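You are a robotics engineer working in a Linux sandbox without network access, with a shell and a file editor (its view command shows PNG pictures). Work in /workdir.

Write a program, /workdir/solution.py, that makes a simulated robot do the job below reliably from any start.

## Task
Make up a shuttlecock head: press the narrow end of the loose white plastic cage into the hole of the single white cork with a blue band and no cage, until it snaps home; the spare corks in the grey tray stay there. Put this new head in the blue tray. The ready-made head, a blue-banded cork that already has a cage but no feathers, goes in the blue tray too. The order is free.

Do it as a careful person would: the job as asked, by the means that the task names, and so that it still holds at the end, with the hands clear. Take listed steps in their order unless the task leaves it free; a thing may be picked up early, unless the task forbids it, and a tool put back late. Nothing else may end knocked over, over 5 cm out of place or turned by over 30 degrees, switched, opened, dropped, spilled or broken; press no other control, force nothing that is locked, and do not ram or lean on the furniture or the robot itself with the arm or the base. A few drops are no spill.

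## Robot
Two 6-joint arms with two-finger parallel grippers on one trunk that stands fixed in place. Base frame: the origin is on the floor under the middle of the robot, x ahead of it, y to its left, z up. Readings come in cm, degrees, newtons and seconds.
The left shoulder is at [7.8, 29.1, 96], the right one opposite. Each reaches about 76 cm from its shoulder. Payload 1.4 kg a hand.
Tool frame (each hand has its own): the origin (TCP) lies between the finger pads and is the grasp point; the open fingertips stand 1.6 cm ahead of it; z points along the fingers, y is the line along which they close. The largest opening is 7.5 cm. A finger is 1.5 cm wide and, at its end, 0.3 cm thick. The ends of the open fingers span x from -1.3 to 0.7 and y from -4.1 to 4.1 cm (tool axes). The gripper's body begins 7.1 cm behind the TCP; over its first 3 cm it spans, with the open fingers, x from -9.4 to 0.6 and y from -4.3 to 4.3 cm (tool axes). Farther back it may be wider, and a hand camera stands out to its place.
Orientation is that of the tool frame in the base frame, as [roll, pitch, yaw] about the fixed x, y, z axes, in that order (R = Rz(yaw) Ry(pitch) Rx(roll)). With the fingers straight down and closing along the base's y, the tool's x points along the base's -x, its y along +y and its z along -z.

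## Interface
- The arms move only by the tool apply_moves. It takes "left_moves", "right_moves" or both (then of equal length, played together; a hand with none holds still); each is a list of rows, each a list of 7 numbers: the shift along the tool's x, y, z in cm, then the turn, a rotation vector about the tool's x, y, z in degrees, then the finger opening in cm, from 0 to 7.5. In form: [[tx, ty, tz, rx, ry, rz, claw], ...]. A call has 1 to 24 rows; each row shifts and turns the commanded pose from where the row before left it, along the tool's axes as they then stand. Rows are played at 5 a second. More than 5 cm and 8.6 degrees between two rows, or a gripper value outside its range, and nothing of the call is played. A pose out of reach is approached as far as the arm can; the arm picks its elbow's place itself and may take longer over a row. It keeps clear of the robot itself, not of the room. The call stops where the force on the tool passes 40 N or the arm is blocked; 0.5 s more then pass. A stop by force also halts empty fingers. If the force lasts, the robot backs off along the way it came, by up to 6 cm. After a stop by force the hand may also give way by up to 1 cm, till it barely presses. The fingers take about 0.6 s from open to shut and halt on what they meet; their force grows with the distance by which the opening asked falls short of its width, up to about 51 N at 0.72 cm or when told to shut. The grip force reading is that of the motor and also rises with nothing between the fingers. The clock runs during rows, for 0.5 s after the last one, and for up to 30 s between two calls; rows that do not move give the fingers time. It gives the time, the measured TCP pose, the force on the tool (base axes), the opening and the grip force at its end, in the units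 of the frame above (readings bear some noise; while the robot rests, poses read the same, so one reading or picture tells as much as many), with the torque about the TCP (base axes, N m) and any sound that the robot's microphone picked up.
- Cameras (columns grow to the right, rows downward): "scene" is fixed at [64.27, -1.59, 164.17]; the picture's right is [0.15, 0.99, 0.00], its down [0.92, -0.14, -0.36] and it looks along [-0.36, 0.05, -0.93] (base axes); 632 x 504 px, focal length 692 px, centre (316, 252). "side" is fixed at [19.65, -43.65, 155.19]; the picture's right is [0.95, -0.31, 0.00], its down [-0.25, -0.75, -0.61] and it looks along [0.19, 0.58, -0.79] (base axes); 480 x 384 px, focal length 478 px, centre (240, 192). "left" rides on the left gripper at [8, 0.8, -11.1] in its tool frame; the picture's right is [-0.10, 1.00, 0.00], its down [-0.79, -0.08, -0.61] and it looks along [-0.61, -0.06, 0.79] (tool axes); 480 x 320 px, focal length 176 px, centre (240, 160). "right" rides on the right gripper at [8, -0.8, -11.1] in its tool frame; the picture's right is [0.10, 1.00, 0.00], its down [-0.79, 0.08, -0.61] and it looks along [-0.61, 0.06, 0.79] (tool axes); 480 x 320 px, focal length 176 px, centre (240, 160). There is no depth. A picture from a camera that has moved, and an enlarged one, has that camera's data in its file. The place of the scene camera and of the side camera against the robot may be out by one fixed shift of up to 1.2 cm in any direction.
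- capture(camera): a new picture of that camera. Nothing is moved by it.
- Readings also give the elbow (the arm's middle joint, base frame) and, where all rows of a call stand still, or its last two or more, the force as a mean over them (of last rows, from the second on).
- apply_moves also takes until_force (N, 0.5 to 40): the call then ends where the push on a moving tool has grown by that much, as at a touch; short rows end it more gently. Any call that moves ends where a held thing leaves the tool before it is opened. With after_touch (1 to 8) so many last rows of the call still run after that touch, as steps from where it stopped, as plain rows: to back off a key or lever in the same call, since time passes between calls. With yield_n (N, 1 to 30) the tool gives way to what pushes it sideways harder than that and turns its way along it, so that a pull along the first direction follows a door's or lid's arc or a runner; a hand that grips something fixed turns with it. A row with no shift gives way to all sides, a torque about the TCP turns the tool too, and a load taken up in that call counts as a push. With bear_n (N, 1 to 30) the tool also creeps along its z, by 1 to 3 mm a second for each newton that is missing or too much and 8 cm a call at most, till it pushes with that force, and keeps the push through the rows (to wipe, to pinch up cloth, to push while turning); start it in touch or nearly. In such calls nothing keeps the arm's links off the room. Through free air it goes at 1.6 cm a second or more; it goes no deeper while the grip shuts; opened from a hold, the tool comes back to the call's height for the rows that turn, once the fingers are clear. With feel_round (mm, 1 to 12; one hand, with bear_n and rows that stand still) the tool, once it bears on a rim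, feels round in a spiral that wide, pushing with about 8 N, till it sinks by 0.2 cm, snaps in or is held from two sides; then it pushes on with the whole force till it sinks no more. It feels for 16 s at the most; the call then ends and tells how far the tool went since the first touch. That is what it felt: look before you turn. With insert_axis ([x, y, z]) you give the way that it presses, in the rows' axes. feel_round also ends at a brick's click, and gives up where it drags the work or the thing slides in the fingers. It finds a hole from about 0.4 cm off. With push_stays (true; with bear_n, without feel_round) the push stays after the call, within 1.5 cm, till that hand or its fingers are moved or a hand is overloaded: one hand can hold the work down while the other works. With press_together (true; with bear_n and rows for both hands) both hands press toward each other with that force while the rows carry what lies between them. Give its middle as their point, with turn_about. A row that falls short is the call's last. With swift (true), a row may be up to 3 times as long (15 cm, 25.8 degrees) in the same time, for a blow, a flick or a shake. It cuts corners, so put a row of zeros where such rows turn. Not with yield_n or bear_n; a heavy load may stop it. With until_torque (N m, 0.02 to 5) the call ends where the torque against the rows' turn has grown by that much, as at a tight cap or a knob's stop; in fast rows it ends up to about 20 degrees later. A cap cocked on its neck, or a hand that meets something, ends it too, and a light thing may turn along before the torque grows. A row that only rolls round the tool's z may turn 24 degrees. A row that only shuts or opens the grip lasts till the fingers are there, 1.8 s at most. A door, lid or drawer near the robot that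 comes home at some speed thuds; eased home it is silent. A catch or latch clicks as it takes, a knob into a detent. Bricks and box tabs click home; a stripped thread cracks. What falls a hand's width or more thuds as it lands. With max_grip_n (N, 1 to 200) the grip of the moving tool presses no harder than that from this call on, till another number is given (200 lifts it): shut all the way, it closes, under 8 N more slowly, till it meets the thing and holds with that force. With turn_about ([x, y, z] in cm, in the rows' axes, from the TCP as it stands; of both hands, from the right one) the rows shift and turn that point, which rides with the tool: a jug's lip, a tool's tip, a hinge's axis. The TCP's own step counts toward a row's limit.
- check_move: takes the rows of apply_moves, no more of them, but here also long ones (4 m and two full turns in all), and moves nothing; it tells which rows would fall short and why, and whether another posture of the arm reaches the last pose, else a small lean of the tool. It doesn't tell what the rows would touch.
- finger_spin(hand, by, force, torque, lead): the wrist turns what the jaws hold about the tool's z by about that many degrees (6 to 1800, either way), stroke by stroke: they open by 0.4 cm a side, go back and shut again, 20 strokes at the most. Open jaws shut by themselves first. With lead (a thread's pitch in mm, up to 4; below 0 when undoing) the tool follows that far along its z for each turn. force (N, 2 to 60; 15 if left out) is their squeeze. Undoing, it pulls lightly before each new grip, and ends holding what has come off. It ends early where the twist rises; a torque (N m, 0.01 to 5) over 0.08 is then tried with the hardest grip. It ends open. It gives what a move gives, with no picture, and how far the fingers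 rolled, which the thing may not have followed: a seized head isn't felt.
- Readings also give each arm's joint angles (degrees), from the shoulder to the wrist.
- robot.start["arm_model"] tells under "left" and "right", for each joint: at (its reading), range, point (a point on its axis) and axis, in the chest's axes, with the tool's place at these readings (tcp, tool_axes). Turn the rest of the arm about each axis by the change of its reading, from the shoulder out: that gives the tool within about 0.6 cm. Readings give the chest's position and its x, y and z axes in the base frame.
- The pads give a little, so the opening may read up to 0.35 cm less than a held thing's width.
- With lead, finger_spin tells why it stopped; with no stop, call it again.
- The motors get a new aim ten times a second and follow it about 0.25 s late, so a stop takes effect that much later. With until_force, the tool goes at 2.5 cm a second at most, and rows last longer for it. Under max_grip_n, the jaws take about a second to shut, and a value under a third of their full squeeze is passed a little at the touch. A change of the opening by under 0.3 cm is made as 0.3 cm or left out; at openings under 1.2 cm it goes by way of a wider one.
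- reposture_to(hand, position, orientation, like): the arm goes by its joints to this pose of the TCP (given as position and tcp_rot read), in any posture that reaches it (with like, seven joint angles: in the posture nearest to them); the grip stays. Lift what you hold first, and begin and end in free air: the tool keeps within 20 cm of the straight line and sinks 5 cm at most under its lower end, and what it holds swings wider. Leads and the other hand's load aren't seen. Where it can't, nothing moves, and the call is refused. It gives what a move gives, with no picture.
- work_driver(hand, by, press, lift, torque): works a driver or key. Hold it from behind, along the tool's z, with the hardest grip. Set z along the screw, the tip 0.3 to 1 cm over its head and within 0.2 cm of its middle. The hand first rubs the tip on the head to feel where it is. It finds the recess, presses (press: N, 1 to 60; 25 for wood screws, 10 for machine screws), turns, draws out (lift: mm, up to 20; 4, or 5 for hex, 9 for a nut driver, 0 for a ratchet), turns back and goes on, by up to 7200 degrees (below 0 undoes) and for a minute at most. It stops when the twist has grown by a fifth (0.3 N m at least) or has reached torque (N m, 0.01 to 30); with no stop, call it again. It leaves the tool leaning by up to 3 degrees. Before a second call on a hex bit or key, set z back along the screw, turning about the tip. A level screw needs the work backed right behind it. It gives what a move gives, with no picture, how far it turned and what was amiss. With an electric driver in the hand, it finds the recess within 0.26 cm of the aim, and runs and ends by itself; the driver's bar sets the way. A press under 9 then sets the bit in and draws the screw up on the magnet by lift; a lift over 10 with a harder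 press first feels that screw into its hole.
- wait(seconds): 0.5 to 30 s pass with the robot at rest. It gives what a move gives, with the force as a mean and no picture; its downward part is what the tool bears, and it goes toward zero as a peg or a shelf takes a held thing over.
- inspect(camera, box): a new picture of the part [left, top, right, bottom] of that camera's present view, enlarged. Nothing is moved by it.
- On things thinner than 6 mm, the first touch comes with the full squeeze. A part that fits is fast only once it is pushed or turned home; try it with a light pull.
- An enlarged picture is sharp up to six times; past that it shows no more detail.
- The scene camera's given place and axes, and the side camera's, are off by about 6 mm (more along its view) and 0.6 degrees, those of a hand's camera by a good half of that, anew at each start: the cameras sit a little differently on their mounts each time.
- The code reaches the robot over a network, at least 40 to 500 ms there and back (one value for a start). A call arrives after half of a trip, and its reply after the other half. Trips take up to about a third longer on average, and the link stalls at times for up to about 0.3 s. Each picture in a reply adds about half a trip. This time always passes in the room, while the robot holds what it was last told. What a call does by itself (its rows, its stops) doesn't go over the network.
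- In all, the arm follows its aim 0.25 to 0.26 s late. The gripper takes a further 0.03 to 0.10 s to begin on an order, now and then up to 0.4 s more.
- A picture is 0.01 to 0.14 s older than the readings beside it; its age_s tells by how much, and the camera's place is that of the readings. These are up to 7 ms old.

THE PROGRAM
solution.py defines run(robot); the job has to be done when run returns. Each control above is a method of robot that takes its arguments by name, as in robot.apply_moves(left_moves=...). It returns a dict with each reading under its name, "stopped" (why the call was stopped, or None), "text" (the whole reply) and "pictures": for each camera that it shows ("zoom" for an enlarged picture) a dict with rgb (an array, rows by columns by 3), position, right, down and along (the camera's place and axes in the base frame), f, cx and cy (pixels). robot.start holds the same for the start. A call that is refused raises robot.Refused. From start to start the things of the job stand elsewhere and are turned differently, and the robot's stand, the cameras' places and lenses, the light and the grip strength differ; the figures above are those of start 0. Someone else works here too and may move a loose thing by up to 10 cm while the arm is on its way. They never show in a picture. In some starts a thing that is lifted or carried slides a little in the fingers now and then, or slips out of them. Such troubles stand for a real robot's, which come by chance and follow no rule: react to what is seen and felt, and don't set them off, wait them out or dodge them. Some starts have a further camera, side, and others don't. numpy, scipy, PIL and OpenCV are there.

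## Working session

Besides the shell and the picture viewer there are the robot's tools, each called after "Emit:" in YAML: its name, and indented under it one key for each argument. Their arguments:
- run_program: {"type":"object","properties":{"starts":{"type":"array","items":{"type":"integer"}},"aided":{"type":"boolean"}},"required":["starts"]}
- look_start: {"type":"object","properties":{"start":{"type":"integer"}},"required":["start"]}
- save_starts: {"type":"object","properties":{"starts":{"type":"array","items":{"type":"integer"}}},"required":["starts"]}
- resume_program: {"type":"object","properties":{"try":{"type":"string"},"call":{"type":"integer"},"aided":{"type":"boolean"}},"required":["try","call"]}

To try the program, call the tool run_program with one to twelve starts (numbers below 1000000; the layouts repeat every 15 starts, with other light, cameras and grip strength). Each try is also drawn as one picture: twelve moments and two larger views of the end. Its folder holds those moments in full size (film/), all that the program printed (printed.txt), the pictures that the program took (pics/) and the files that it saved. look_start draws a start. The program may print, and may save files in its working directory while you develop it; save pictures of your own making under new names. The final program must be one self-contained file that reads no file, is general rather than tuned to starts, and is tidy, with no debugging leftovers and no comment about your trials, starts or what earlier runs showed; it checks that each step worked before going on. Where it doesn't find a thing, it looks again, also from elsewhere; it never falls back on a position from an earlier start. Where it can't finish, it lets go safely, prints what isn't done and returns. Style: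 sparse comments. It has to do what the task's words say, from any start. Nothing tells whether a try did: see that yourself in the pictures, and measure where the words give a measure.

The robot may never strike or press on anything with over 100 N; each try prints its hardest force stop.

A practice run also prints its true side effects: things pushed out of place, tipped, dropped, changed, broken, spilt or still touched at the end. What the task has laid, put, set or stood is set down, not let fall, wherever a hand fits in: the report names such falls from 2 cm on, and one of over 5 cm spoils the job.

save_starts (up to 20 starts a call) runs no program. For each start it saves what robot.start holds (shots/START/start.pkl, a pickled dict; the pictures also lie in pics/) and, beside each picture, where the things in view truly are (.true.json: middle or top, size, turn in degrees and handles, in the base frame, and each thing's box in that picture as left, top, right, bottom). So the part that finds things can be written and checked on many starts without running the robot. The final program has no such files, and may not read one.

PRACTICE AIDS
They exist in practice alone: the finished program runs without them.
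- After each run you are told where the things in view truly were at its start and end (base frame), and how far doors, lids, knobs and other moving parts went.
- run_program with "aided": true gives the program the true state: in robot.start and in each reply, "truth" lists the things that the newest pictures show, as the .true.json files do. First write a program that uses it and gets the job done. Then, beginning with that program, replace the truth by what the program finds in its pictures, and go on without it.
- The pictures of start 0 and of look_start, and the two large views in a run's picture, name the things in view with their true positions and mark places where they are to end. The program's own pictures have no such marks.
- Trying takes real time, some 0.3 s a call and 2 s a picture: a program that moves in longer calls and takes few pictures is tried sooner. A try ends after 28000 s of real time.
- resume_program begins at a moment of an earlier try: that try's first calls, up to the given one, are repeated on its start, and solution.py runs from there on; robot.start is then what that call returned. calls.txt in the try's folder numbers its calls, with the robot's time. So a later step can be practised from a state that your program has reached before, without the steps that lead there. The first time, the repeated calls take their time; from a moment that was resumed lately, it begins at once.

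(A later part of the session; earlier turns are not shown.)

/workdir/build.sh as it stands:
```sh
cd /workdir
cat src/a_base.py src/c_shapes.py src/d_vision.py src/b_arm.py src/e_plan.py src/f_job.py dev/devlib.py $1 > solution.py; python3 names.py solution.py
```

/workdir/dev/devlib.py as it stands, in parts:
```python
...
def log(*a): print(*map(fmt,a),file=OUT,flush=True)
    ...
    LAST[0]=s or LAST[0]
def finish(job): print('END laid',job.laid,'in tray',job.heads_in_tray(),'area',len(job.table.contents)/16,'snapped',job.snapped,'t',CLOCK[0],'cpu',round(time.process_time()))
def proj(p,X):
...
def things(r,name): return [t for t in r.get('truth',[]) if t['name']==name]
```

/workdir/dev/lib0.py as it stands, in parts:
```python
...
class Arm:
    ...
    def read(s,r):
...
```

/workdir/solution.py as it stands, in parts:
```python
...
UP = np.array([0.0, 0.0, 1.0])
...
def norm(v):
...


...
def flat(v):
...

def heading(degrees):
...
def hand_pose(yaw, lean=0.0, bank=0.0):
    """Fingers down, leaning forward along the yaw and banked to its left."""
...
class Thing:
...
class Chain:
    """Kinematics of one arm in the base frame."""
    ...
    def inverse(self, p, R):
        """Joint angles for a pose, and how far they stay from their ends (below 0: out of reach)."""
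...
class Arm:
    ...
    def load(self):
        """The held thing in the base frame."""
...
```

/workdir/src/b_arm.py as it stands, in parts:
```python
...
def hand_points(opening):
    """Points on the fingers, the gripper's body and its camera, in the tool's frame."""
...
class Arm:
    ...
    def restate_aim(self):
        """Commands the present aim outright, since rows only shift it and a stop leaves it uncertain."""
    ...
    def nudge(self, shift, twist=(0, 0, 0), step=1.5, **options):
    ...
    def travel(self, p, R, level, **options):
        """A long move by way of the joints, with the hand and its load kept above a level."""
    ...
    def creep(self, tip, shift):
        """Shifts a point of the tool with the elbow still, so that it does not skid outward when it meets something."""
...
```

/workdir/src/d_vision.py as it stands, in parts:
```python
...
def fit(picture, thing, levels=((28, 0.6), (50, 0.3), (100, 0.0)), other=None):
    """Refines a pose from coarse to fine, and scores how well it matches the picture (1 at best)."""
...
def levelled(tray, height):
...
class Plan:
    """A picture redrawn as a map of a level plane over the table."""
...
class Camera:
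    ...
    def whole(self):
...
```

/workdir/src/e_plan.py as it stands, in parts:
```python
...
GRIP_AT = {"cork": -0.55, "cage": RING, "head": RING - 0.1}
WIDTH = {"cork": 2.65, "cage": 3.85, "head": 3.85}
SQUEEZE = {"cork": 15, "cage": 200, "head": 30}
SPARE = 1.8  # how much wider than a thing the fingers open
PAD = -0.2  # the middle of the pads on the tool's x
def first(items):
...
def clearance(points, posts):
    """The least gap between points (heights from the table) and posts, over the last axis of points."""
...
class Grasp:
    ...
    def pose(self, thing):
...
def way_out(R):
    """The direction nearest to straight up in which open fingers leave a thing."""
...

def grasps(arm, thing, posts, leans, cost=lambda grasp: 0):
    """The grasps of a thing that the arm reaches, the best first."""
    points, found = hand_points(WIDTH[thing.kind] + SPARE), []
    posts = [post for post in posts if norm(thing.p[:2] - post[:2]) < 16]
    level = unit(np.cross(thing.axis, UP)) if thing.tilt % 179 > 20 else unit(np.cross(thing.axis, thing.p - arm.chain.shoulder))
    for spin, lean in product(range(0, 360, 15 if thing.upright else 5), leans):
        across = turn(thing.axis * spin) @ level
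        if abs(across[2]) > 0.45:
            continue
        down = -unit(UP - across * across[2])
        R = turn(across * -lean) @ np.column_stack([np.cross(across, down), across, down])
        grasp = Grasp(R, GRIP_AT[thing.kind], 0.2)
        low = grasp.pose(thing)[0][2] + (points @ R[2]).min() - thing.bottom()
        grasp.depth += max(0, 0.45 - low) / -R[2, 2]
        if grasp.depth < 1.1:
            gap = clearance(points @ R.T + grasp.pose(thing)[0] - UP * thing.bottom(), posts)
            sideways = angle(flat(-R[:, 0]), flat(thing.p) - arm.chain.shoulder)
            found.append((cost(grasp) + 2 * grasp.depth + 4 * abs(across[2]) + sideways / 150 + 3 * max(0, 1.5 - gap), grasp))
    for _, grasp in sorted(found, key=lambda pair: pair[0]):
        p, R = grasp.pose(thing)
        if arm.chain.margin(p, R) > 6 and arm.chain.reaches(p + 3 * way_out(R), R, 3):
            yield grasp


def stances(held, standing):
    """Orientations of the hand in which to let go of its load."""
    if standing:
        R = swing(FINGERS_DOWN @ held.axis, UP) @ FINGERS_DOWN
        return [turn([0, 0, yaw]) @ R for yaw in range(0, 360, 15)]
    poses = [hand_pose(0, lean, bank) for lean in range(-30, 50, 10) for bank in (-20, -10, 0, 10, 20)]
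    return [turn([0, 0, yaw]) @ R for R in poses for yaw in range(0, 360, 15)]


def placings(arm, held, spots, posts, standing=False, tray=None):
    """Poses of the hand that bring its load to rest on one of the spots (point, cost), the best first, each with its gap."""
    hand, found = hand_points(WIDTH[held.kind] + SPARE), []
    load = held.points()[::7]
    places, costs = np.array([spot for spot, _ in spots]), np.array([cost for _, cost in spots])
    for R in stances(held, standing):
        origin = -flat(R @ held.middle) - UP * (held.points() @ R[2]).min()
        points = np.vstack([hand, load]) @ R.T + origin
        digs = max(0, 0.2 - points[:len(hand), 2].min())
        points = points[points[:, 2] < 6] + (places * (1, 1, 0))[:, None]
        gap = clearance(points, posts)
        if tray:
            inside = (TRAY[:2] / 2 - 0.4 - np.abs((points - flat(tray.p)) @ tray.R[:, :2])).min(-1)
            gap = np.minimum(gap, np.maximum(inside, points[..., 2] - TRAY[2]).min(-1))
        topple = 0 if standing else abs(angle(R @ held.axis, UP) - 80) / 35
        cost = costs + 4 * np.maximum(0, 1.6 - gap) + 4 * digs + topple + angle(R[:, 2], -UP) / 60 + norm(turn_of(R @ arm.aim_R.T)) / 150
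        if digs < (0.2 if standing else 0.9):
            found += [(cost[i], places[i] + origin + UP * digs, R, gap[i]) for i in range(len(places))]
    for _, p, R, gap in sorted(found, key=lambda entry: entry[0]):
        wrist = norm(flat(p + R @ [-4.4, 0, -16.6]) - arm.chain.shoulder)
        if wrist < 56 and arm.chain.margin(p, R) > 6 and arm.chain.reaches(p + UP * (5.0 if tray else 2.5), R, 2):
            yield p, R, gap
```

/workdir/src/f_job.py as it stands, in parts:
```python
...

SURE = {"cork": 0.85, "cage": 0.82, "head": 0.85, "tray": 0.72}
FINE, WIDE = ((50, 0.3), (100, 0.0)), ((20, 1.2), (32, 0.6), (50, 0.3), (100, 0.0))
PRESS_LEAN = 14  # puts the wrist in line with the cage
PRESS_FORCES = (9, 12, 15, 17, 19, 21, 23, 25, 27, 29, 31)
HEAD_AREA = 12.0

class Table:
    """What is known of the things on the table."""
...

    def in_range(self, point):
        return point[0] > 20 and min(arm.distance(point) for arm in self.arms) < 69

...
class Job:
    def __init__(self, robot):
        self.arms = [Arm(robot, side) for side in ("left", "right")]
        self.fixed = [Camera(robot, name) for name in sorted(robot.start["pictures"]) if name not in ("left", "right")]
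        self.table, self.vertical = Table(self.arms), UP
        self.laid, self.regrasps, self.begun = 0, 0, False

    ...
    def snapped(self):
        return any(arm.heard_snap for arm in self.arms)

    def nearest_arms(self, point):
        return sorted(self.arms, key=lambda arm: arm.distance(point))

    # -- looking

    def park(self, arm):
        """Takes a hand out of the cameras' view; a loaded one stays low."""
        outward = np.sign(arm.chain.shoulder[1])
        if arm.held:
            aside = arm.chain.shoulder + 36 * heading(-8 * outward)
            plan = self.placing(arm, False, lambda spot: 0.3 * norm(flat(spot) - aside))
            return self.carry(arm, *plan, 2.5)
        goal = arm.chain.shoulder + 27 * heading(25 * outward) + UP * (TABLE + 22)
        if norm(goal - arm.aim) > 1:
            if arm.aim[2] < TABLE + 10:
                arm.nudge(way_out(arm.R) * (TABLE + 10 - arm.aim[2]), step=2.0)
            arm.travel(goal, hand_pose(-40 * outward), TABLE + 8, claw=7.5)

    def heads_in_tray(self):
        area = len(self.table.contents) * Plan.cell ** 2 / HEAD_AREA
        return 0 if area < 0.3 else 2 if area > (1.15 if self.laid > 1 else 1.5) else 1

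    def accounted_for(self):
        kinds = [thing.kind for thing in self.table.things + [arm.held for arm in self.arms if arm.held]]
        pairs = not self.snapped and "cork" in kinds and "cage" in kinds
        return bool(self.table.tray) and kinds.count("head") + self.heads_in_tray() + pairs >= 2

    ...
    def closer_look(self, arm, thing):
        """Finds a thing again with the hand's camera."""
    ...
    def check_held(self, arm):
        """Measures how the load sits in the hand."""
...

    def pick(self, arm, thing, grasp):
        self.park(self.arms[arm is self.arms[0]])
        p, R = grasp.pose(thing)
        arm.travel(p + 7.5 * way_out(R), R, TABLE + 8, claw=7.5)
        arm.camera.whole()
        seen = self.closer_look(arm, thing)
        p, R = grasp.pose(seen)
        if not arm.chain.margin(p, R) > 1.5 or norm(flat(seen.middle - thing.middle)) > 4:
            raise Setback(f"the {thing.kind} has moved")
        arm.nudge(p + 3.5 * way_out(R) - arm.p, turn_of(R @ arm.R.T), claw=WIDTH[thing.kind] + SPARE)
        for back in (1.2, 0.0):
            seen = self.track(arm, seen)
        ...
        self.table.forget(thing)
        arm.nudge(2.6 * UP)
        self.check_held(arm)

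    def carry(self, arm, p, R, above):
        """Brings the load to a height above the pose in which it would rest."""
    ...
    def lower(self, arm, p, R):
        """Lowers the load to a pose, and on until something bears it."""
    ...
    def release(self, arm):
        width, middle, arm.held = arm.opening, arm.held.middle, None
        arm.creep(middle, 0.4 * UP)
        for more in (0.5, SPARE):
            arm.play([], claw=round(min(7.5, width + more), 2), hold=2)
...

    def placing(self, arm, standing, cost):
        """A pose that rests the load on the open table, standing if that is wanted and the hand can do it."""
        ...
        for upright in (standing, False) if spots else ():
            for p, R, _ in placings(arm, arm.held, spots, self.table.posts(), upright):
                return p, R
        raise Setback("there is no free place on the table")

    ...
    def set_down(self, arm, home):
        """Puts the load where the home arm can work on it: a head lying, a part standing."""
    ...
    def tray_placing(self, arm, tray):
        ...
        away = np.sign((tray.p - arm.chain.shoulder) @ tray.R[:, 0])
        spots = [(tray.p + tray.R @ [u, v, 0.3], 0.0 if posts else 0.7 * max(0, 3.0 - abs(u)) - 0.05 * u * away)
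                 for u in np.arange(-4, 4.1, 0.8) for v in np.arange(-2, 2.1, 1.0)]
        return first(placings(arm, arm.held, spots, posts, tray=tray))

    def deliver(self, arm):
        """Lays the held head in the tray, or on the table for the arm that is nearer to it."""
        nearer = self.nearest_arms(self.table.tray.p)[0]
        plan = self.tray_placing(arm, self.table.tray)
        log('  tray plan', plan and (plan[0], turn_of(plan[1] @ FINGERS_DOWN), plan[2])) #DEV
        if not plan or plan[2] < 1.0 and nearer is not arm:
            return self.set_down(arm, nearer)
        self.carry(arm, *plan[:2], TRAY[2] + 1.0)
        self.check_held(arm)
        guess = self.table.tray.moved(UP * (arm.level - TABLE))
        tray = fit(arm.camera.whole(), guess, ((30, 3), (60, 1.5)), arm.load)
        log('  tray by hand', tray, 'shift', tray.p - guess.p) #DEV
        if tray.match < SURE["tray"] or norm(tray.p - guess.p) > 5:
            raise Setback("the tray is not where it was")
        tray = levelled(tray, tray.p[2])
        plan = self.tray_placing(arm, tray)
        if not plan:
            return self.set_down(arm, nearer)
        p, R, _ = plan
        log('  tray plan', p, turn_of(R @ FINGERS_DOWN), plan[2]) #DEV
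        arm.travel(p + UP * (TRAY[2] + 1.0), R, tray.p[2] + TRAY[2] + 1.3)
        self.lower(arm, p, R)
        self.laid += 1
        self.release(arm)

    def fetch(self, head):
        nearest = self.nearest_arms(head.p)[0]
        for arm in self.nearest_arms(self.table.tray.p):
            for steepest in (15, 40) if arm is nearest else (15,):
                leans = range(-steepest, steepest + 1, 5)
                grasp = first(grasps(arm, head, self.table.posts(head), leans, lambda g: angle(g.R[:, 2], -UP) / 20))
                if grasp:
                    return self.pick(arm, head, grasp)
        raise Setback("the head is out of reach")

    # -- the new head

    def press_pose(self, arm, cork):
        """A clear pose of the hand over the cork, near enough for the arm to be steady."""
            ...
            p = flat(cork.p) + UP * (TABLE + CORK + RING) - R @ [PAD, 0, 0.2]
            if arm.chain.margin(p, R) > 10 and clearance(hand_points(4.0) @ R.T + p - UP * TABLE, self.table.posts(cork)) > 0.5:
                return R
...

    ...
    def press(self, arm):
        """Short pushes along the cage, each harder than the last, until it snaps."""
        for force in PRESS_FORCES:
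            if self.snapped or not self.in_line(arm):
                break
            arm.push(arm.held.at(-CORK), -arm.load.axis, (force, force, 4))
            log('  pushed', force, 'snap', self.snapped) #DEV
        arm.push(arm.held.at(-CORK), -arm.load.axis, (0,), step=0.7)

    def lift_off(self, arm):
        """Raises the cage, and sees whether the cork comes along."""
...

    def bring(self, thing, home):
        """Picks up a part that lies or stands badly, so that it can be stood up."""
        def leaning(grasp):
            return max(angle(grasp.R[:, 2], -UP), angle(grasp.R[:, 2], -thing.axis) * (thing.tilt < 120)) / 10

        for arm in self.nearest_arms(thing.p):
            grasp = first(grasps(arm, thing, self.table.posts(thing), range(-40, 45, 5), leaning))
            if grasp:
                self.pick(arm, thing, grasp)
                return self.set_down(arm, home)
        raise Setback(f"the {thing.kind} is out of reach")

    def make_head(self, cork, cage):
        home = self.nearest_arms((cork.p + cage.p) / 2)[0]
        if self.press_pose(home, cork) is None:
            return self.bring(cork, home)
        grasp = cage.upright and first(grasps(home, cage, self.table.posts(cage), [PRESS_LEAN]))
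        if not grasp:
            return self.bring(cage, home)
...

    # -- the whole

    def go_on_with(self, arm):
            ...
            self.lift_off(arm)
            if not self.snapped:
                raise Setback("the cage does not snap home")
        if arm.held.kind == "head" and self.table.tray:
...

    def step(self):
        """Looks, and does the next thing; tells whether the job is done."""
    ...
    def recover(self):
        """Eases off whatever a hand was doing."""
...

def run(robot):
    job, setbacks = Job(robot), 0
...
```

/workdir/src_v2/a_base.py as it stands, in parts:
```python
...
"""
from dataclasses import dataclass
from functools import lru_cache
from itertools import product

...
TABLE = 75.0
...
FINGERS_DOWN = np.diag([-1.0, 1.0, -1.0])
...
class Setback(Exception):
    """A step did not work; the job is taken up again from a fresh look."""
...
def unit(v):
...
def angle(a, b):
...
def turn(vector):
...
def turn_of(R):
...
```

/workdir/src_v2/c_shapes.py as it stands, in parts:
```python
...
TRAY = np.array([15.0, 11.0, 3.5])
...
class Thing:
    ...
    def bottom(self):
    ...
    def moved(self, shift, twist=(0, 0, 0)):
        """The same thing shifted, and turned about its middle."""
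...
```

Emit:
run_program:
  starts: [3]
  aided: true

```text
start 3: the program ran to its end; ended at 77 s after 42 calls; force stops 0; side effects: none; picture: runs/019_start3/film.png
truly, at the start (base frame, cm): blue-banded cork middle [41.6, 8.1, 76.1], turned 46.0 degrees; heads tray middle [36.7, -20.3, 76.7], turned 37.0 degrees; head cork middle [57.3, 11.1, 76.3], turned 84.0 degrees; stalk frame middle [45.0, 15.0, 77.0], turned -90.0 degrees; stalk frame middle [57.6, 13.7, 76.6], turned 84.0 degrees; clear tape roll middle [57.7, -5.2, 75.7], turned -90.0 degrees; feather middle [46.7, 43.0, 76.1], turned -140.0 degrees; feather middle [47.7, 43.1, 76.2], turned -145.0 degrees; feather middle [61.9, -22.0, 75.2], turned -98.0 degrees; feather middle [46.0, 43.3, 75.2], turned -170.0 degrees; feather middle [46.2, 45.0, 75.2], turned -172.0 degrees; feather middle [63.5, -21.7, 75.3], turned -85.0 degrees; black-banded cork middle [65.4, 5.1, 76.2], turned -31.0 degrees; feather middle [50.0, 43.8, 75.9], turned 173.0 degrees; cork band middle [66.1, 4.6, 76.4], turned -31.0 degrees; feather middle [44.1, 47.5, 76.1], turned -122.0 degrees
truly, at the end (base frame, cm): blue-banded cork middle [41.6, 8.1, 76.1], turned 46.0 degrees; heads tray middle [36.7, -20.3, 76.7], turned 37.0 degrees; head cork middle [57.3, 11.1, 76.3], turned 84.0 degrees; stalk frame middle [45.0, 15.0, 77.0], turned -90.0 degrees; stalk frame middle [57.6, 13.7, 76.6], turned 84.0 degrees; feather middle [46.7, 43.0, 76.1], turned -140.0 degrees; feather middle [47.7, 43.1, 76.2], turned -145.0 degrees; feather middle [46.0, 43.3, 75.2], turned -170.0 degrees; feather middle [46.2, 45.0, 75.2], turned -172.0 degrees; feather middle [50.0, 43.8, 75.9], turned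 173.0 degrees; feather middle [47.7, 44.9, 76.0], turned 165.0 degrees; feather middle [50.2, 44.9, 75.7], turned -177.0 degrees; feather middle [44.1, 47.5, 76.1], turned -122.0 degrees; feather middle [45.3, 46.6, 75.3], turned -170.0 degrees; feather middle [46.9, 46.4, 76.8], turned 175.0 degrees; feather middle [47.3, 45.5, 76.2], turned 126.0 degrees
```

```bash
cd /workdir && grep -v '^    \[.* o[0-9.]*  $' runs/019_start3/log.txt | grep -v '^right_\|^chest\|^left_\(mom\|grasp\|elbow\|open\)' | cut -c1-220
```

```text
parked
    (0, 0, 2) lag [-0.05 -0.08 -0.46] rot [-0.22  0.83  0.2 ]
    (0, 0, -2) lag [ 0.04 -0.03  0.09] rot [-0.09  0.21  0.2 ]
    (2, 0, 0) lag [-0.06  0.16  0.15] rot [ 0.09 -0.21  0.  ]
    (-2, 0, 0) lag [ 0.1  -0.12 -0.12] rot [-0.11  0.49  0.1 ]
    (0, 2, 0) lag [-0.31 -0.26 -0.09] rot [-0.01  0.14  0.1 ]
    (0, -2, 0) lag [ 0.2   0.25 -0.09] rot [-0.01  0.14  0.1 ]
time: 19.3
left_position: [30.68, 41.67, 96.91]
left_tcp_rot: [-179.9, -0.1, 140.1]
left_contact_force: [3.4, 1.6, 1.4]
left_joint angles: [-17.5, 5.0, 0.0, 101.9, 73.3, 90.0, -57.4]
left joints allow a turn about the tool's z of: [60.0, -190.0]
time: 20.2
left_position: [30.59, 41.63, 96.9]
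left_tcp_rot: [-179.8, -0.2, 140.1]
left_contact_force: [3.3, 1.9, 1.7]
left_joint angles: [-17.5, 4.9, 0.0, 102.1, 73.3, 90.0, -57.4]
restated
    (0, 0, 2) lag [-0.06  0.07 -0.36] rot [-0.19  0.55  0.1 ]
    (0, 0, -2) lag [-0.07  0.01 -0.07] rot [-0.11  0.49  0.1 ]
    (2, 0, 0) lag [-0.12  0.05  0.08] rot [ 0.09 -0.21  0.  ]
    (-2, 0, 0) lag [ 0.05 -0.14 -0.15] rot [-0.19  0.55  0.1 ]
    (0, 2, 0) lag [-0.08 -0.11 -0.02] rot [0.06 0.08 0.1 ]
    (0, -2, 0) lag [-0.03  0.1  -0.13] rot [-0.04  0.42  0.1 ]
spoilt
    (0, 0, 2) lag [-1.18  1.1  -1.47] rot [-2.18 -0.3   3.12]
    (0, 0, -2) lag [-0.98  1.12 -0.98] rot [-2.01 -0.86  3.1 ]
    (2, 0, 0) lag [-1.26  1.2  -0.94] rot [-1.99 -1.14  3.  ]
    (-2, 0, 0) lag [-0.9   0.95 -1.14] rot [-2.1  -0.51  3.11]
    (0, 2, 0) lag [-1.29  0.68 -1.07] rot [-2.02 -0.72  3.11]
    (0, -2, 0) lag [-1.02  1.14 -1.2 ] rot [-2.18 -0.45  3.11]
time: 41.6
left_position: [31.36, 40.35, 97.95]
left_tcp_rot: [179.0, -1.6, 137.2]
left_contact_force: [-6.0, -0.1, -4.2]
left_joint angles: [-13.4, 5.1, 0.0, 99.7, 75.3, 91.9, -56.3]
restated
    (0, 0, 2) lag [-0.02 -0.11  0.01] rot [-0.21 -0.32  0.08]
    (0, 0, -2) lag [-0.01 -0.05  0.19] rot [-0.28 -0.39  0.18]
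    (2, 0, 0) lag [-0.07  0.13 -0.03] rot [-0.2  -0.46  0.08]
    (-2, 0, 0) lag [ 0.13 -0.12 -0.2 ] rot [-0.37  0.24  0.3 ]
    (0, 2, 0) lag [-0.18 -0.34 -0.06] rot [-0.29  0.03  0.19]
    (0, -2, 0) lag [ 0.08  0.04 -0.15] rot [-0.36  0.1   0.1 ]
front
    (0, 0, 2) lag [-0.25  0.18 -0.67] rot [ 0.35  0.85 -0.05]
    (0, 0, -2) lag [0.1  0.05 0.49] rot [-0.01 -0.61 -0.08]
    (2, 0, 0) lag [-0.15 -0.07  0.12] rot [ 0.1  -0.53  0.05]
    (-2, 0, 0) lag [ 0.05  0.17 -0.23] rot [ 0.3   0.56 -0.15]
    (0, 2, 0) lag [-0.08 -0.12 -0.19] rot [0.58 0.51 0.02]
    (0, -2, 0) lag [-0.3   0.29 -0.14] rot [ 0.17  0.38 -0.18]
time: 66.6
left_position: [39.73, 22.14, 86.9]
left_tcp_rot: [180.0, 13.7, 169.8]
left_contact_force: [-1.8, 1.6, 0.0]
left_joint angles: [13.1, 17.7, 0.0, 109.2, 39.5, 90.7, 2.8]
restated
    (0, 0, 2) lag [-0.19  0.14 -0.51] rot [ 0.25  0.87 -0.08]
    (0, 0, -2) lag [0.22 0.05 0.49] rot [-0.12 -0.69 -0.1 ]
    (2, 0, 0) lag [-0.24 -0.13  0.13] rot [-0.07 -0.39  0.  ]
    (-2, 0, 0) lag [ 0.06  0.08 -0.22] rot [ 0.22  0.67 -0.18]
    (0, 2, 0) lag [-0.12 -0.1  -0.27] rot [0.58 0.51 0.12]
    (0, -2, 0) lag [-0.25  0.19 -0.18] rot [ 0.05  0.3  -0.2 ]
```

```bash
cd /workdir && cat > t13.py <<'E'
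import sys,os,pickle
os.chdir('/workdir/v');exec(open('/workdir/solution.py').read())
s=pickle.load(open('/workdir/shots/0/start.pkl','rb'))
c=Chain(s,'left');print(c.points,c.low,c.high,c.p0)
rng=np.random.default_rng(0);rows=[]
for i in range(3000):
    p=c.shoulder+rng.uniform(40,72)*heading(rng.uniform(-70,10))+UP*rng.uniform(77,83)
    R=hand_pose(rng.uniform(-150,90),rng.uniform(-30,45),rng.uniform(-20,20))
    q,m=c.inverse(p,R);w=p+R@[-4.4,0,-16.6]
    rows.append((norm(flat(w)-c.shoulder),m,q[2],norm(flat(p+R@[0,0,-16.6])-c.shoulder)))
rows=np.array(rows)
for k in (0,3):
  for d in range(40,62,2):
    r=rows[(rows[:,k]>=d)&(rows[:,k]<d+2)];print(k,d,len(r),'reach6 %.2f'%np.mean(r[:,1]>6),np.percentile(r[:,2],[5,50,95]))
E
python3 t13.py
```

```text
[[  6.02  29.98  91.91]
 [  7.8   29.08  96.  ]
 [ 11.34  27.29 122.1 ]
 [ 33.62  16.04 125.7 ]
 [ 37.18  14.25 118.32]
 [ 33.65  16.   114.77]] [-148.  -88.    2.  -88.    2. -118.] [173. 118. 175.  88. 178. 118.] [ 29.26  15.89 101.67]
0 40 92 reach6 0.89 [ 90.37 100.28 109.15]
0 42 141 reach6 0.87 [ 79.55  90.02 102.47]
0 44 134 reach6 0.84 [65.72 79.02 93.13]
0 46 169 reach6 0.79 [50.72 70.1  84.78]
0 48 183 reach6 0.74 [40.98 62.18 80.34]
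0 50 158 reach6 0.67 [ 3.   47.77 70.3 ]
0 52 180 reach6 0.45 [ 3.   26.57 62.88]
0 54 172 reach6 0.20 [ 3.    3.   47.05]
0 56 190 reach6 0.05 [ 3.    3.   23.88]
0 58 199 reach6 0.00 [3. 3. 3.]
0 60 181 reach6 0.00 [3. 3. 3.]
3 40 108 reach6 0.97 [ 77.99  92.25 103.93]
3 42 133 reach6 0.93 [65.4  82.11 98.71]
3 44 160 reach6 0.86 [50.27 75.11 92.56]
3 46 183 reach6 0.73 [32.23 66.02 82.89]
3 48 184 reach6 0.60 [ 3.   51.57 72.26]
3 50 173 reach6 0.42 [ 3.   36.17 68.72]
3 52 178 reach6 0.27 [ 3.    3.   49.72]
3 54 194 reach6 0.03 [ 3.    3.   39.43]
3 56 172 reach6 0.00 [3. 3. 3.]
3 58 184 reach6 0.00 [3. 3. 3.]
3 60 219 reach6 0.00 [3. 3. 3.]
```

```bash
cd /workdir && python3 - <<'E'
def sub(path,a,b,count=1):
    s=open(path).read()
    assert a in s,(path,a)
    open(path,'w').write(s.replace(a,b,count))
def between(path,a,b,new):
    s=open(path).read()
    i=s.index(a);j=s.index(b,i) if b else len(s)
    open(path,'w').write(s[:i]+new+s[j:])
A='src/b_arm.py';P='src/e_plan.py';J='src/f_job.py'
sub('src/a_base.py','from itertools import product','from itertools import islice, product')
between(P,'def grasps(','def stances(','''def best_in_reach(arm, options, lift):
    """The cheapest of the options (cost, p, R, detail) that the arm reaches, also when lifted, without stretching."""
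    def reached():
        for cost, p, R, detail in sorted(options, key=lambda option: option[0]):
            margin = arm.chain.margin(p, R)
            if margin > 6 and arm.chain.margin(p + lift * way_out(R), R) > 2:
                yield cost + max(0, 25 - margin) / 15, p, R, detail

    best = min(islice(reached(), 30), key=lambda option: option[0], default=None)
    return best and best[1:]


def best_grasp(arm, thing, posts, leans, cost):
    points, options = hand_points(WIDTH[thing.kind] + SPARE), []
    posts = [post for post in posts if norm(thing.p[:2] - post[:2]) < 16]
    level = unit(np.cross(thing.axis, UP if thing.tilt % 179 > 20 else flat(thing.p) - arm.chain.shoulder))
    for spin, lean in product(range(0, 360, 15 if thing.upright else 5), leans):
        across = turn(thing.axis * spin) @ level
        if abs(across[2]) > 0.45:
            continue
        down = -unit(UP - across * across[2])
        R = turn(across * -lean) @ np.column_stack([np.cross(across, down), across, down])
        grasp = Grasp(R, GRIP_AT[thing.kind], 0.2)
        low = grasp.pose(thing)[0][2] + (points @ R[2]).min() - thing.bottom()
        grasp.depth += max(0, 0.45 - low) / -R[2, 2]
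        if grasp.depth < 1.1:
            p = grasp.pose(thing)[0]
            gap = clearance(points @ R.T + p - UP * thing.bottom(), posts)
            sideways = angle(flat(-R[:, 0]), flat(p) - arm.chain.shoulder)
            options.append((cost(R) + 2 * grasp.depth + 4 * abs(across[2]) + sideways / 150 + 3 * max(0, 1.5 - gap), p, R, grasp))
    best = best_in_reach(arm, options, 3.0)
    return best and best[2]


''')
between(P,'def placings(',None,'''def best_placing(arm, spots, posts, standing=False, tray=None):
    """The pose of the hand that brings its load to rest on one of the spots (point, cost), and its gap to other things."""
    held, options = arm.held, []
    hand, load = hand_points(WIDTH[held.kind] + SPARE), held.points()[::7]
    places, costs = np.array([spot for spot, _ in spots]), np.array([cost for _, cost in spots])
    for R in stances(held, standing):
        origin = -flat(R @ held.middle) - UP * (held.points() @ R[2]).min()
        points = np.vstack([hand, load]) @ R.T + origin
        digs = max(0, 0.3 - points[:len(hand), 2].min())
        points = points[points[:, 2] < 6] + (places * (1, 1, 0))[:, None]
        gap = clearance(points, posts)
        if tray:
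            inside = (TRAY[:2] / 2 - 0.5 - np.abs((points - flat(tray.p)) @ tray.R[:, :2])).min(-1)
            gap = np.minimum(gap, np.maximum(inside, points[..., 2] - TRAY[2]).min(-1))
        topple = 0 if standing else abs(angle(R @ held.axis, UP) - 80) / 35
        cost = costs + 4 * np.maximum(0, 1.8 - gap) + 4 * digs + topple + angle(R[:, 2], -UP) / 60 + norm(turn_of(R @ arm.aim_R.T)) / 150
        if digs < (0.3 if standing else 1.0):
            options += [(cost[i], places[i] + origin + UP * digs, R, gap[i]) for i in np.nonzero(gap > -0.5)[0]]
    return best_in_reach(arm, options, 5.0 if tray else 2.5)


''')
sub(J,'"tray": 0.72','"tray": 0.85')
sub(J,'PRESS_FORCES = (9, 12, 15, 17, 19, 21, 23, 25, 27, 29, 31)\nHEAD_AREA = 12.0','PRESS_FORCES = (10, 14, 17, 20, 23, 26, 29, 32, 35, 38)\nHEAD_AREA = 12.5')
sub(J,'''    def in_range(self, point):''','''    def heads_in_tray(self):
        return min(2, int(len(self.contents) * Plan.cell ** 2 / HEAD_AREA + 0.58))

    def in_range(self, point):''')
between(J,'    def heads_in_tray(self):\n        area','    def accounted_for','')
s=open(J).read().replace('self.heads_in_tray()','self.table.heads_in_tray()');open(J,'w').write(s)
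sub(J,'self.laid, self.regrasps, self.begun = 0, 0, False','self.regrasps, self.begun, self.pressed_fully = 0, False, False')
between(J,'    def park(self, arm):','    def accounted_for','''    def park(self, arm):
        """Takes a hand out of the cameras' view; a loaded one stays low."""
        outward = np.sign(arm.chain.shoulder[1])
        goal = arm.chain.shoulder + 27 * heading(25 * outward) + UP * (TABLE + 22)
        if arm.held:
            aside = arm.chain.shoulder + 36 * heading(-8 * outward)
            self.carry(arm, *self.placing(arm, False, lambda spot: 0.3 * norm(flat(spot) - aside)), 3.5)
        elif norm(goal - arm.aim) > 1:
            if arm.aim[2] < TABLE + 10:
                arm.nudge(way_out(arm.R) * (TABLE + 10 - arm.aim[2]), step=2.0)
            arm.travel(goal, hand_pose(-40 * outward), TABLE + 8, claw=7.5)
        if not arm.aim_known:
            arm.restate_aim()

''')
between(J,'    def pick(self','        arm.nudge(p + 3.5','''    def pick(self, arm, thing, leans, cost=lambda R: 0):
        """Takes a thing up, unless this arm has no grasp for it; tells whether it did."""
        posts, seen = self.table.posts(thing), thing
        for _ in range(3):
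            grasp = best_grasp(arm, seen, posts, leans, cost)
            if not grasp:
                return False
            self.park(self.arms[arm is self.arms[0]])
            p, R = grasp.pose(seen)
            arm.travel(p + 7.5 * way_out(R), R, TABLE + 8, claw=7.5)
            arm.camera.whole()
            seen = self.closer_look(arm, seen)
            if norm(flat(seen.middle - thing.middle)) > 4:
                raise Setback(f"the {thing.kind} has moved")
            p, R = grasp.pose(seen)
            if arm.chain.margin(p, R) > 3:
                break
        else:
            return False
''')
sub(J,'''        arm.nudge(2.6 * UP)
        self.check_held(arm)
''','''        arm.nudge(2.6 * UP)
        self.check_held(arm)
        return True
''')
sub(J,'''            for p, R, _ in placings(arm, arm.held, spots, self.table.posts(), upright):
                return p, R
''','''            plan = best_placing(arm, spots, self.table.posts(), upright)
            if plan:
                return plan[:2]
''')
sub(J,'return first(placings(arm, arm.held, spots, posts, tray=tray))','return best_placing(arm, spots, posts, tray=tray)')
between(J,'    def deliver(self','    # -- the new head','''    def deliver(self, arm):
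        """Lays the held head in the tray, or on the table for the arm that is nearer to it."""
        nearer = self.nearest_arms(self.table.tray.p)[0]
        tray = self.table.tray.moved(UP * (arm.level - TABLE))
        plan = self.tray_placing(arm, tray)
        log('  tray plan', plan and (plan[0], turn_of(plan[1] @ FINGERS_DOWN), plan[2])) #DEV
        if not plan or plan[2] < 1.0 and nearer is not arm:
            return self.set_down(arm, nearer)
        p, R, _ = plan
        self.carry(arm, p, R, TRAY[2] + 1.0)
        for _ in range(3):
            seen = fit(arm.camera.whole(), tray, ((30, 3), (60, 1.5)), arm.load)
            log('  tray by hand', seen, 'shift', seen.p - tray.p) #DEV
            if seen.match < SURE["tray"] or norm(seen.p - self.table.tray.p) > 5:
                raise Setback("the tray is not where it was")
            shift, tray = levelled(seen, seen.p[2]).p - tray.p, levelled(seen, seen.p[2])
            p = p + shift
            if arm.chain.margin(p, R) < 3:
                plan = self.tray_placing(arm, tray)
                if not plan:
                    return self.set_down(arm, nearer)
                p, R, _ = plan
            elif norm(shift) < 1.0:
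                break
            arm.travel(p + UP * (TRAY[2] + 1.0), R, tray.p[2] + TRAY[2] + 1.3)
        self.lower(arm, p, R)
        self.release(arm)

    def fetch(self, head):
        nearest = self.nearest_arms(head.p)[0]
        for arm in self.nearest_arms(self.table.tray.p):
            for steepest in (15, 40) if arm is nearest else (15,):
                if self.pick(arm, head, range(-steepest, steepest + 1, 5), lambda R: angle(R[:, 2], -UP) / 20):
                    return
        raise Setback("the head is out of reach")

''')
between(J,'    def bring(self','    # -- the whole','''    def bring(self, thing, home):
        """Stands a part that lies or stands badly where the home arm can work on it."""
        def leaning(R):
            return max(angle(R[:, 2], -UP), angle(R[:, 2], -thing.axis) * (thing.tilt < 120)) / 10

        for arm in self.nearest_arms(thing.p):
            if self.pick(arm, thing, range(-40, 45, 5), leaning):
                return self.set_down(arm, home)
        raise Setback(f"the {thing.kind} is out of reach")

    def make_head(self, cork, cage):
        home = self.nearest_arms((cork.p + cage.p) / 2)[0]
        if self.press_pose(home, cork) is None:
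            self.bring(cork, home)
        elif not (cage.upright and self.pick(home, cage, [PRESS_LEAN])):
            self.bring(cage, home)

''')
sub(J,'arm.chain.margin(p, R) > 10 and','arm.chain.margin(p, R) > 10 and')
sub(J,'''            log('  pushed', force, 'snap', self.snapped) #DEV
''','''            log('  pushed', force, 'snap', self.snapped) #DEV
        else:
            self.pressed_fully = True
''')
sub(J,'''        return any(arm.heard_snap for arm in self.arms)
''','''        return any(arm.heard_snap for arm in self.arms)

    @property
    def pressed_home(self):
        return self.snapped or self.pressed_fully
''')
sub(J,'''self.begun and not self.snapped and self.table.heads_in_tray():''','''self.begun and not self.pressed_home and self.table.heads_in_tray():''')
sub(J,'''            if not self.snapped:
                raise Setback("the cage does not snap home")''','''            if not self.pressed_home:
                raise Setback("the cage does not snap home")''')
sub(J,'if self.snapped and self.table.heads_in_tray() == 2:','if self.pressed_home and self.table.heads_in_tray() == 2:')
between(J,'def run(robot)',None,'''    def give_up(self):
        """Sets down what is still held, clears the hands and tells what is left undone."""
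        for arm in self.arms:
            for action in (self.recover, lambda: arm.held and self.set_down(arm, arm), lambda: arm.held and self.release(arm), lambda: self.park(arm)):
                with suppress(*self.troubles):
                    action()
        if not self.pressed_home:
            print("Not done: the cage is not pressed home into the cork.")
        print(f"Not done: {self.table.heads_in_tray()} of the 2 heads were last seen in the blue tray.")


def run(robot):
    job, upset = Job(robot), False
    for _ in range(14):
        try:
            if upset:
                job.recover()
            upset = False
            if job.step():
                print("Both heads lie in the blue tray.")
                finish(job) #DEV
                return
        except job.troubles as trouble:
            print(f"Looking again, as {trouble}.")
            log("SETBACK", trouble) #DEV
            upset = True
    job.give_up()
    finish(job) #DEV
''')
sub(J,'''        self.table, self.vertical = Table(self.arms), UP
''','''        self.table, self.vertical, self.troubles = Table(self.arms), UP, (Setback, robot.Refused)
''')
sub('src/a_base.py','from dataclasses','from contextlib import suppress\nfrom dataclasses')
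sub('dev/devlib.py',"print('END laid',job.laid,'in tray',job.heads_in_tray(),","print('END in tray',job.table.heads_in_tray(),")
E
grep -n "reaches\|grasps(\|placings(" src/*.py; bash build.sh
```

```text
src/e_plan.py:56:    """The cheapest of the options (cost, p, R, detail) that the arm reaches, also when lifted, without stretching."""
undefined: []
```

```bash
cd /workdir && python3 - <<'E'
J='src/f_job.py'
s=open(J).read()
s=s.replace('''        for force in PRESS_FORCES:
            if self.snapped''','''        self.pressed_fully = False
        for force in PRESS_FORCES:
            if self.snapped''')
open(J,'w').write(s)
E
bash build.sh; cat > t14.py <<'E'
import sys,os,pickle,time
os.chdir('/workdir/v');exec(open('/workdir/solution.py').read())
class R0:
    Refused=ValueError
for i in range(15):
    r=R0();r.start=pickle.load(open(f'/workdir/shots/{i}/start.pkl','rb'))
    job=Job(r);pic=r.start['pictures']['scene']
    import json
    T=json.load(open(f'/workdir/shots/{i}/pics/000_scene.true.json'))['things']
    tr=[t for t in T if t['name']=='heads tray'][0];tray=Thing('tray',np.r_[tr['centre'][:2],75.],turn([0,0,tr['yaw']]))
    job.table.tray=tray
    out=[]
    for arm in job.arms:
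        for nm,held in (('lying',Thing('head',np.array([-3.3,0,.3]),turn([0,98,0]))),('upright',Thing('head',np.array([.5,0,3.2]),turn([0,-167,0])))):
            arm.held=held;t=time.time();p=job.tray_placing(arm,tray)
            out.append(f"{arm.side[0]}{nm[0]} "+(f"gap {p[2]:.1f} lean {angle(p[1][:,2],-UP):.0f} ax {angle(p[1]@held.axis,UP):.0f}" if p else 'none')+f" {time.time()-t:.0f}s")
    print(i,tray.p[:2],' | '.join(out))
E
python3 t14.py
```

```text
undefined: []
0 [ 37.2 -15.8] ll gap 0.5 lean 14 ax 72 2s | lu gap 1.9 lean 31 ax 19 1s | rl gap 0.9 lean 10 ax 72 1s | ru gap 1.9 lean 14 ax 25 1s
1 [ 47.3 -19.9] ll gap -0.2 lean 28 ax 63 2s | lu gap 1.8 lean 41 ax 28 1s | rl gap 1.5 lean 0 ax 82 1s | ru gap 2.0 lean 22 ax 30 1s
2 [ 39.4 -13. ] ll gap 1.5 lean 0 ax 82 1s | lu gap 1.9 lean 22 ax 20 1s | rl gap 1.5 lean 0 ax 82 1s | ru gap 1.9 lean 14 ax 25 1s
3 [ 36.7 -20.3] ll gap 0.6 lean 28 ax 63 2s | lu gap 1.8 lean 28 ax 20 1s | rl gap 1.2 lean 10 ax 72 1s | ru gap 1.9 lean 14 ax 25 1s
4 [ 39.7 -19.8] ll gap 1.0 lean 20 ax 102 2s | lu gap 2.0 lean 36 ax 25 1s | rl gap 1.4 lean 0 ax 82 1s | ru gap 2.1 lean 22 ax 30 1s
5 [ 46. -23.] ll none 2s | lu gap 1.3 lean 44 ax 32 1s | rl gap 1.5 lean 0 ax 82 1s | ru gap 2.1 lean 22 ax 30 1s
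6 [ 53.6 -27.3] ll none 1s | lu none 1s | rl gap 1.2 lean 10 ax 72 1s | ru gap 1.8 lean 20 ax 24 1s
7 [ 31.6 -22.1] ll gap 0.9 lean 20 ax 102 2s | lu gap 1.8 lean 40 ax 27 1s | rl gap 1.0 lean 10 ax 72 1s | ru gap 1.9 lean 14 ax 25 1s
8 [ 45.2 -22.9] ll gap -0.2 lean 31 ax 112 2s | lu gap 1.8 lean 41 ax 28 1s | rl gap 1.3 lean 10 ax 72 1s | ru gap 1.9 lean 22 ax 20 1s
9 [ 46.7 -15.5] ll gap 0.7 lean 30 ax 112 2s | lu gap 2.0 lean 36 ax 25 1s | rl gap 1.4 lean 0 ax 82 1s | ru gap 1.9 lean 22 ax 20 1s
10 [ 37.9 -13.5] ll gap 1.2 lean 14 ax 72 1s | lu gap 2.0 lean 20 ax 24 1s | rl gap 1.4 lean 0 ax 82 1s | ru gap 1.9 lean 14 ax 25 1s
11 [ 40.8 -12.3] ll gap 1.3 lean 10 ax 92 2s | lu gap 1.8 lean 28 ax 20 1s | rl gap 1.6 lean 0 ax 82 1s | ru gap 1.7 lean 0 ax 13 1s
12 [ 37.3 -26.3] ll gap -0.2 lean 30 ax 112 3s | lu gap 1.8 lean 41 ax 28 1s | rl gap 1.5 lean 0 ax 82 1s | ru gap 1.9 lean 14 ax 25 1s
13 [ 37.2 -11.3] ll gap 0.8 lean 0 ax 82 1s | lu gap 1.7 lean 36 ax 25 1s | rl gap 0.9 lean 10 ax 72 1s | ru gap 1.8 lean 14 ax 25 1s
14 [ 46.6 -26.1] ll none 1s | lu gap 1.0 lean 41 ax 28 1s | rl gap 1.3 lean 10 ax 72 1s | ru gap 2.1 lean 22 ax 30 1s
```

```bash
cd /workdir && python3 - <<'E'
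def sub(path,a,b,count=1):
    s=open(path).read()
    assert a in s,(path,a)
    open(path,'w').write(s.replace(a,b,count))
P='src/e_plan.py';J='src/f_job.py'
sub(P,'SPARE = 1.8  # how much wider than a thing the fingers open','SPARE, LEEWAY = 1.8, 1.2  # how much wider than a thing the fingers open to take it, and to leave it')
sub(P,'hand, load = hand_points(WIDTH[held.kind] + SPARE)','hand, load = hand_points(WIDTH[held.kind] + LEEWAY)')
sub(J,'for more in (0.5, SPARE):','for more in (0.5, LEEWAY):')
sub(J,'arm.creep(middle, 0.4 * UP)','arm.creep(middle, 0.6 * UP)')
sub(J,'0.7 * max(0, 3.0 - abs(u))','0.7 * max(0, 2.4 - abs(u))')
E
bash build.sh
```

```text
undefined: []
```

Emit:
run_program:
  starts: [3,6,8]
  aided: true

```text
start 3: the program ran to its end; ended at 176 s after 135 calls; force stops 0; side effects: none; picture: runs/020_start3/film.png
truly, at the start (base frame, cm): blue-banded cork middle [41.6, 8.1, 76.1], turned 46.0 degrees; heads tray middle [36.7, -20.3, 76.7], turned 37.0 degrees; head cork middle [57.3, 11.1, 76.3], turned 84.0 degrees; stalk frame middle [45.0, 15.0, 77.0], turned -90.0 degrees; stalk frame middle [57.6, 13.7, 76.6], turned 84.0 degrees; clear tape roll middle [57.7, -5.2, 75.7], turned -90.0 degrees; feather middle [46.7, 43.0, 76.1], turned -140.0 degrees; feather middle [47.7, 43.1, 76.2], turned -145.0 degrees; feather middle [61.9, -22.0, 75.2], turned -98.0 degrees; feather middle [46.0, 43.3, 75.2], turned -170.0 degrees; feather middle [46.2, 45.0, 75.2], turned -172.0 degrees; feather middle [63.5, -21.7, 75.3], turned -85.0 degrees; black-banded cork middle [65.4, 5.1, 76.2], turned -31.0 degrees; feather middle [50.0, 43.8, 75.9], turned 173.0 degrees; cork band middle [66.1, 4.6, 76.4],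 turned -31.0 degrees; feather middle [44.1, 47.5, 76.1], turned -122.0 degrees
truly, at the end (base frame, cm): blue-banded cork middle [39.0, -18.4, 76.7], turned -90.0 degrees; heads tray middle [36.7, -20.3, 76.7], turned 37.0 degrees; head cork middle [34.1, -22.1, 76.7], turned -72.0 degrees; feather middle [44.1, 47.5, 76.1], turned -122.0 degrees; feather middle [46.7, 43.0, 76.1], turned -140.0 degrees; feather middle [46.0, 43.3, 75.2], turned -170.0 degrees; feather middle [44.7, 47.7, 75.3], turned -168.0 degrees; feather middle [46.9, 46.4, 76.8], turned 175.0 degrees; feather middle [46.2, 45.0, 75.2], turned -172.0 degrees; feather middle [47.7, 43.1, 76.2], turned -145.0 degrees; feather middle [44.4, 49.6, 75.2], turned -174.0 degrees; feather middle [46.9, 48.2, 76.7], turned 157.0 degrees; feather middle [47.3, 45.5, 76.2], turned 126.0 degrees; feather middle [47.7, 44.9, 76.0], turned 165.0 degrees; feather middle [45.7, 50.0, 76.2], turned 153.0 degrees; feather middle [49.3, 46.5, 76.9], turned -175.0 degrees
Both heads lie in the blue tray.
END in tray 2 area 25.25 snapped True t 171.9 cpu 33

start 6: the program ran to its end; ended at 616 s after 364 calls; force stops 0; side effects: none; picture: runs/020_start6/film.png
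truly, at the start (base frame, cm): blue-banded cork middle [44.3, -3.7, 76.1], turned 71.0 degrees; heads tray middle [53.6, -27.3, 76.7], turned -7.0 degrees; head cork middle [62.3, 11.1, 76.3], turned 84.0 degrees; stalk frame middle [50.0, 15.0, 77.0], turned -90.0 degrees; stalk frame middle [62.6, 13.7, 76.6], turned 84.0 degrees; clear tape roll middle [62.7, -5.1, 75.7], turned -90.0 degrees; feather middle [51.6, 43.0, 76.1], turned -140.0 degrees; feather middle [50.9, 43.3, 75.2], turned -170.0 degrees; feather middle [52.6, 43.1, 76.2], turned -145.0 degrees; feather middle [66.9, -22.0, 75.2], turned -98.0 degrees; feather middle [51.2, 45.0, 75.2], turned -172.0 degrees; feather middle [49.0, 47.5, 76.1], turned -122.0 degrees
truly, at the end (base frame, cm): blue-banded cork middle [41.1, -36.9, 76.3], turned -57.0 degrees; heads tray middle [53.6, -27.3, 76.7], turned -7.0 degrees; head cork middle [52.4, -27.4, 76.7], turned 59.0 degrees; stalk frame middle [43.7, -36.9, 76.7], turned -89.0 degrees; feather middle [49.0, 47.5, 76.1], turned -122.0 degrees; feather middle [49.7, 47.7, 75.3], turned -168.0 degrees; feather middle [50.3, 46.6, 75.3], turned -170.0 degrees; feather middle [50.9, 43.3, 75.2], turned -170.0 degrees; feather middle [51.6, 43.0, 76.1], turned -140.0 degrees; feather middle [49.4, 49.6, 75.2], turned -174.0 degrees; feather middle [51.9, 46.4, 76.8], turned 175.0 degrees; feather middle [51.2, 45.0, 75.2], turned -172.0 degrees; feather middle [51.9, 48.2, 76.7], turned 157.0 degrees; feather middle [52.6, 43.1, 76.2], turned -145.0 degrees; feather middle [50.6, 50.0, 76.2], turned 153.0 degrees; feather middle [52.3, 45.5, 76.2], turned 126.0 degrees
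Looking again, as the tray is not where it was.
Looking again, as the tray is not where it was.
Looking again, as the tray is not where it was.
Looking again, as the tray is not where it was.
Looking again, as the tray is not where it was.
Looking again, as the tray is not where it was.
Looking again, as the tray is not where it was.
Looking again, as the tray is not where it was.
Looking again, as the tray is not where it was.
Looking again, as the tray is not where it was.
Not done: 1 of the 2 heads were last seen in the blue tray.
END in tray 1 area 15.9375 snapped True t 615.9 cpu 238

start 8: the program ran to its end; ended at 821 s after 624 calls; force stops 0; side effects: none; picture: runs/020_start8/film.png
truly, at the start (base frame, cm): blue-banded cork middle [30.8, 3.1, 76.1], turned 76.0 degrees; heads tray middle [45.2, -22.9, 76.7], turned 175.0 degrees; head cork middle [52.3, 16.1, 76.3], turned 84.0 degrees; stalk frame middle [40.0, 20.0, 77.0], turned -90.0 degrees; clear tape roll middle [52.7, -0.2, 75.7], turned -90.0 degrees; stalk frame middle [52.6, 18.7, 76.6], turned 84.0 degrees; feather middle [56.9, -17.0, 75.2], turned -98.0 degrees; feather middle [58.5, -16.7, 75.3], turned -85.0 degrees; bare cork middle [59.4, 4.5, 76.3], turned -90.0 degrees; feather middle [41.7, 48.0, 76.1], turned -140.0 degrees; feather middle [42.7, 48.1, 76.2], turned -145.0 degrees; feather middle [41.0, 48.3, 75.2], turned -170.0 degrees; black-banded cork middle [60.4, 10.1, 76.2], turned -31.0 degrees; cork band middle [61.1, 9.6, 76.4], turned -31.0 degrees; feather middle [41.2, 50.0, 75.2], turned -172.0 degrees; feather middle [45.0, 48.8, 75.9], turned 173.0 degrees
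truly, at the end (base frame, cm): blue-banded cork middle [32.7, -3.9, 76.1], turned 74.0 degrees; heads tray middle [45.2, -22.9, 76.7], turned 175.0 degrees; head cork middle [43.1, -23.5, 76.7], turned 57.0 degrees; feather middle [41.7, 48.0, 76.1], turned -140.0 degrees; feather middle [41.0, 48.3, 75.2], turned -170.0 degrees; feather middle [42.7, 48.1, 76.2], turned -145.0 degrees; feather middle [39.1, 52.5, 76.1], turned -122.0 degrees; feather middle [41.9, 51.4, 76.8], turned 175.0 degrees; feather middle [41.2, 50.0, 75.2], turned -172.0 degrees; feather middle [40.3, 51.6, 75.3], turned -170.0 degrees; feather middle [42.7, 49.9, 76.0], turned 165.0 degrees; feather middle [42.3, 50.5, 76.2], turned 126.0 degrees; feather middle [39.7, 52.7, 75.3], turned -168.0 degrees; feather middle [44.3, 51.5, 76.9], turned -175.0 degrees; feather middle [45.0, 48.8, 75.9], turned 173.0 degrees; feather middle [41.9, 53.2, 76.7], turned 157.0 degrees
Looking again, as a part was not found.
Looking again, as a part was not found.
Looking again, as a part was not found.
Looking again, as a part was not found.
Looking again, as a part was not found.
Looking again, as a part was not found.
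Looking again, as a part was not found.
Looking again, as a part was not found.
Looking again, as a part was not found.
Looking again, as a part was not found.
Looking again, as a part was not found.
Not done: 1 of the 2 heads were last seen in the blue tray.
END in tray 1 area 14.25 snapped True t 820.7 cpu 335
```

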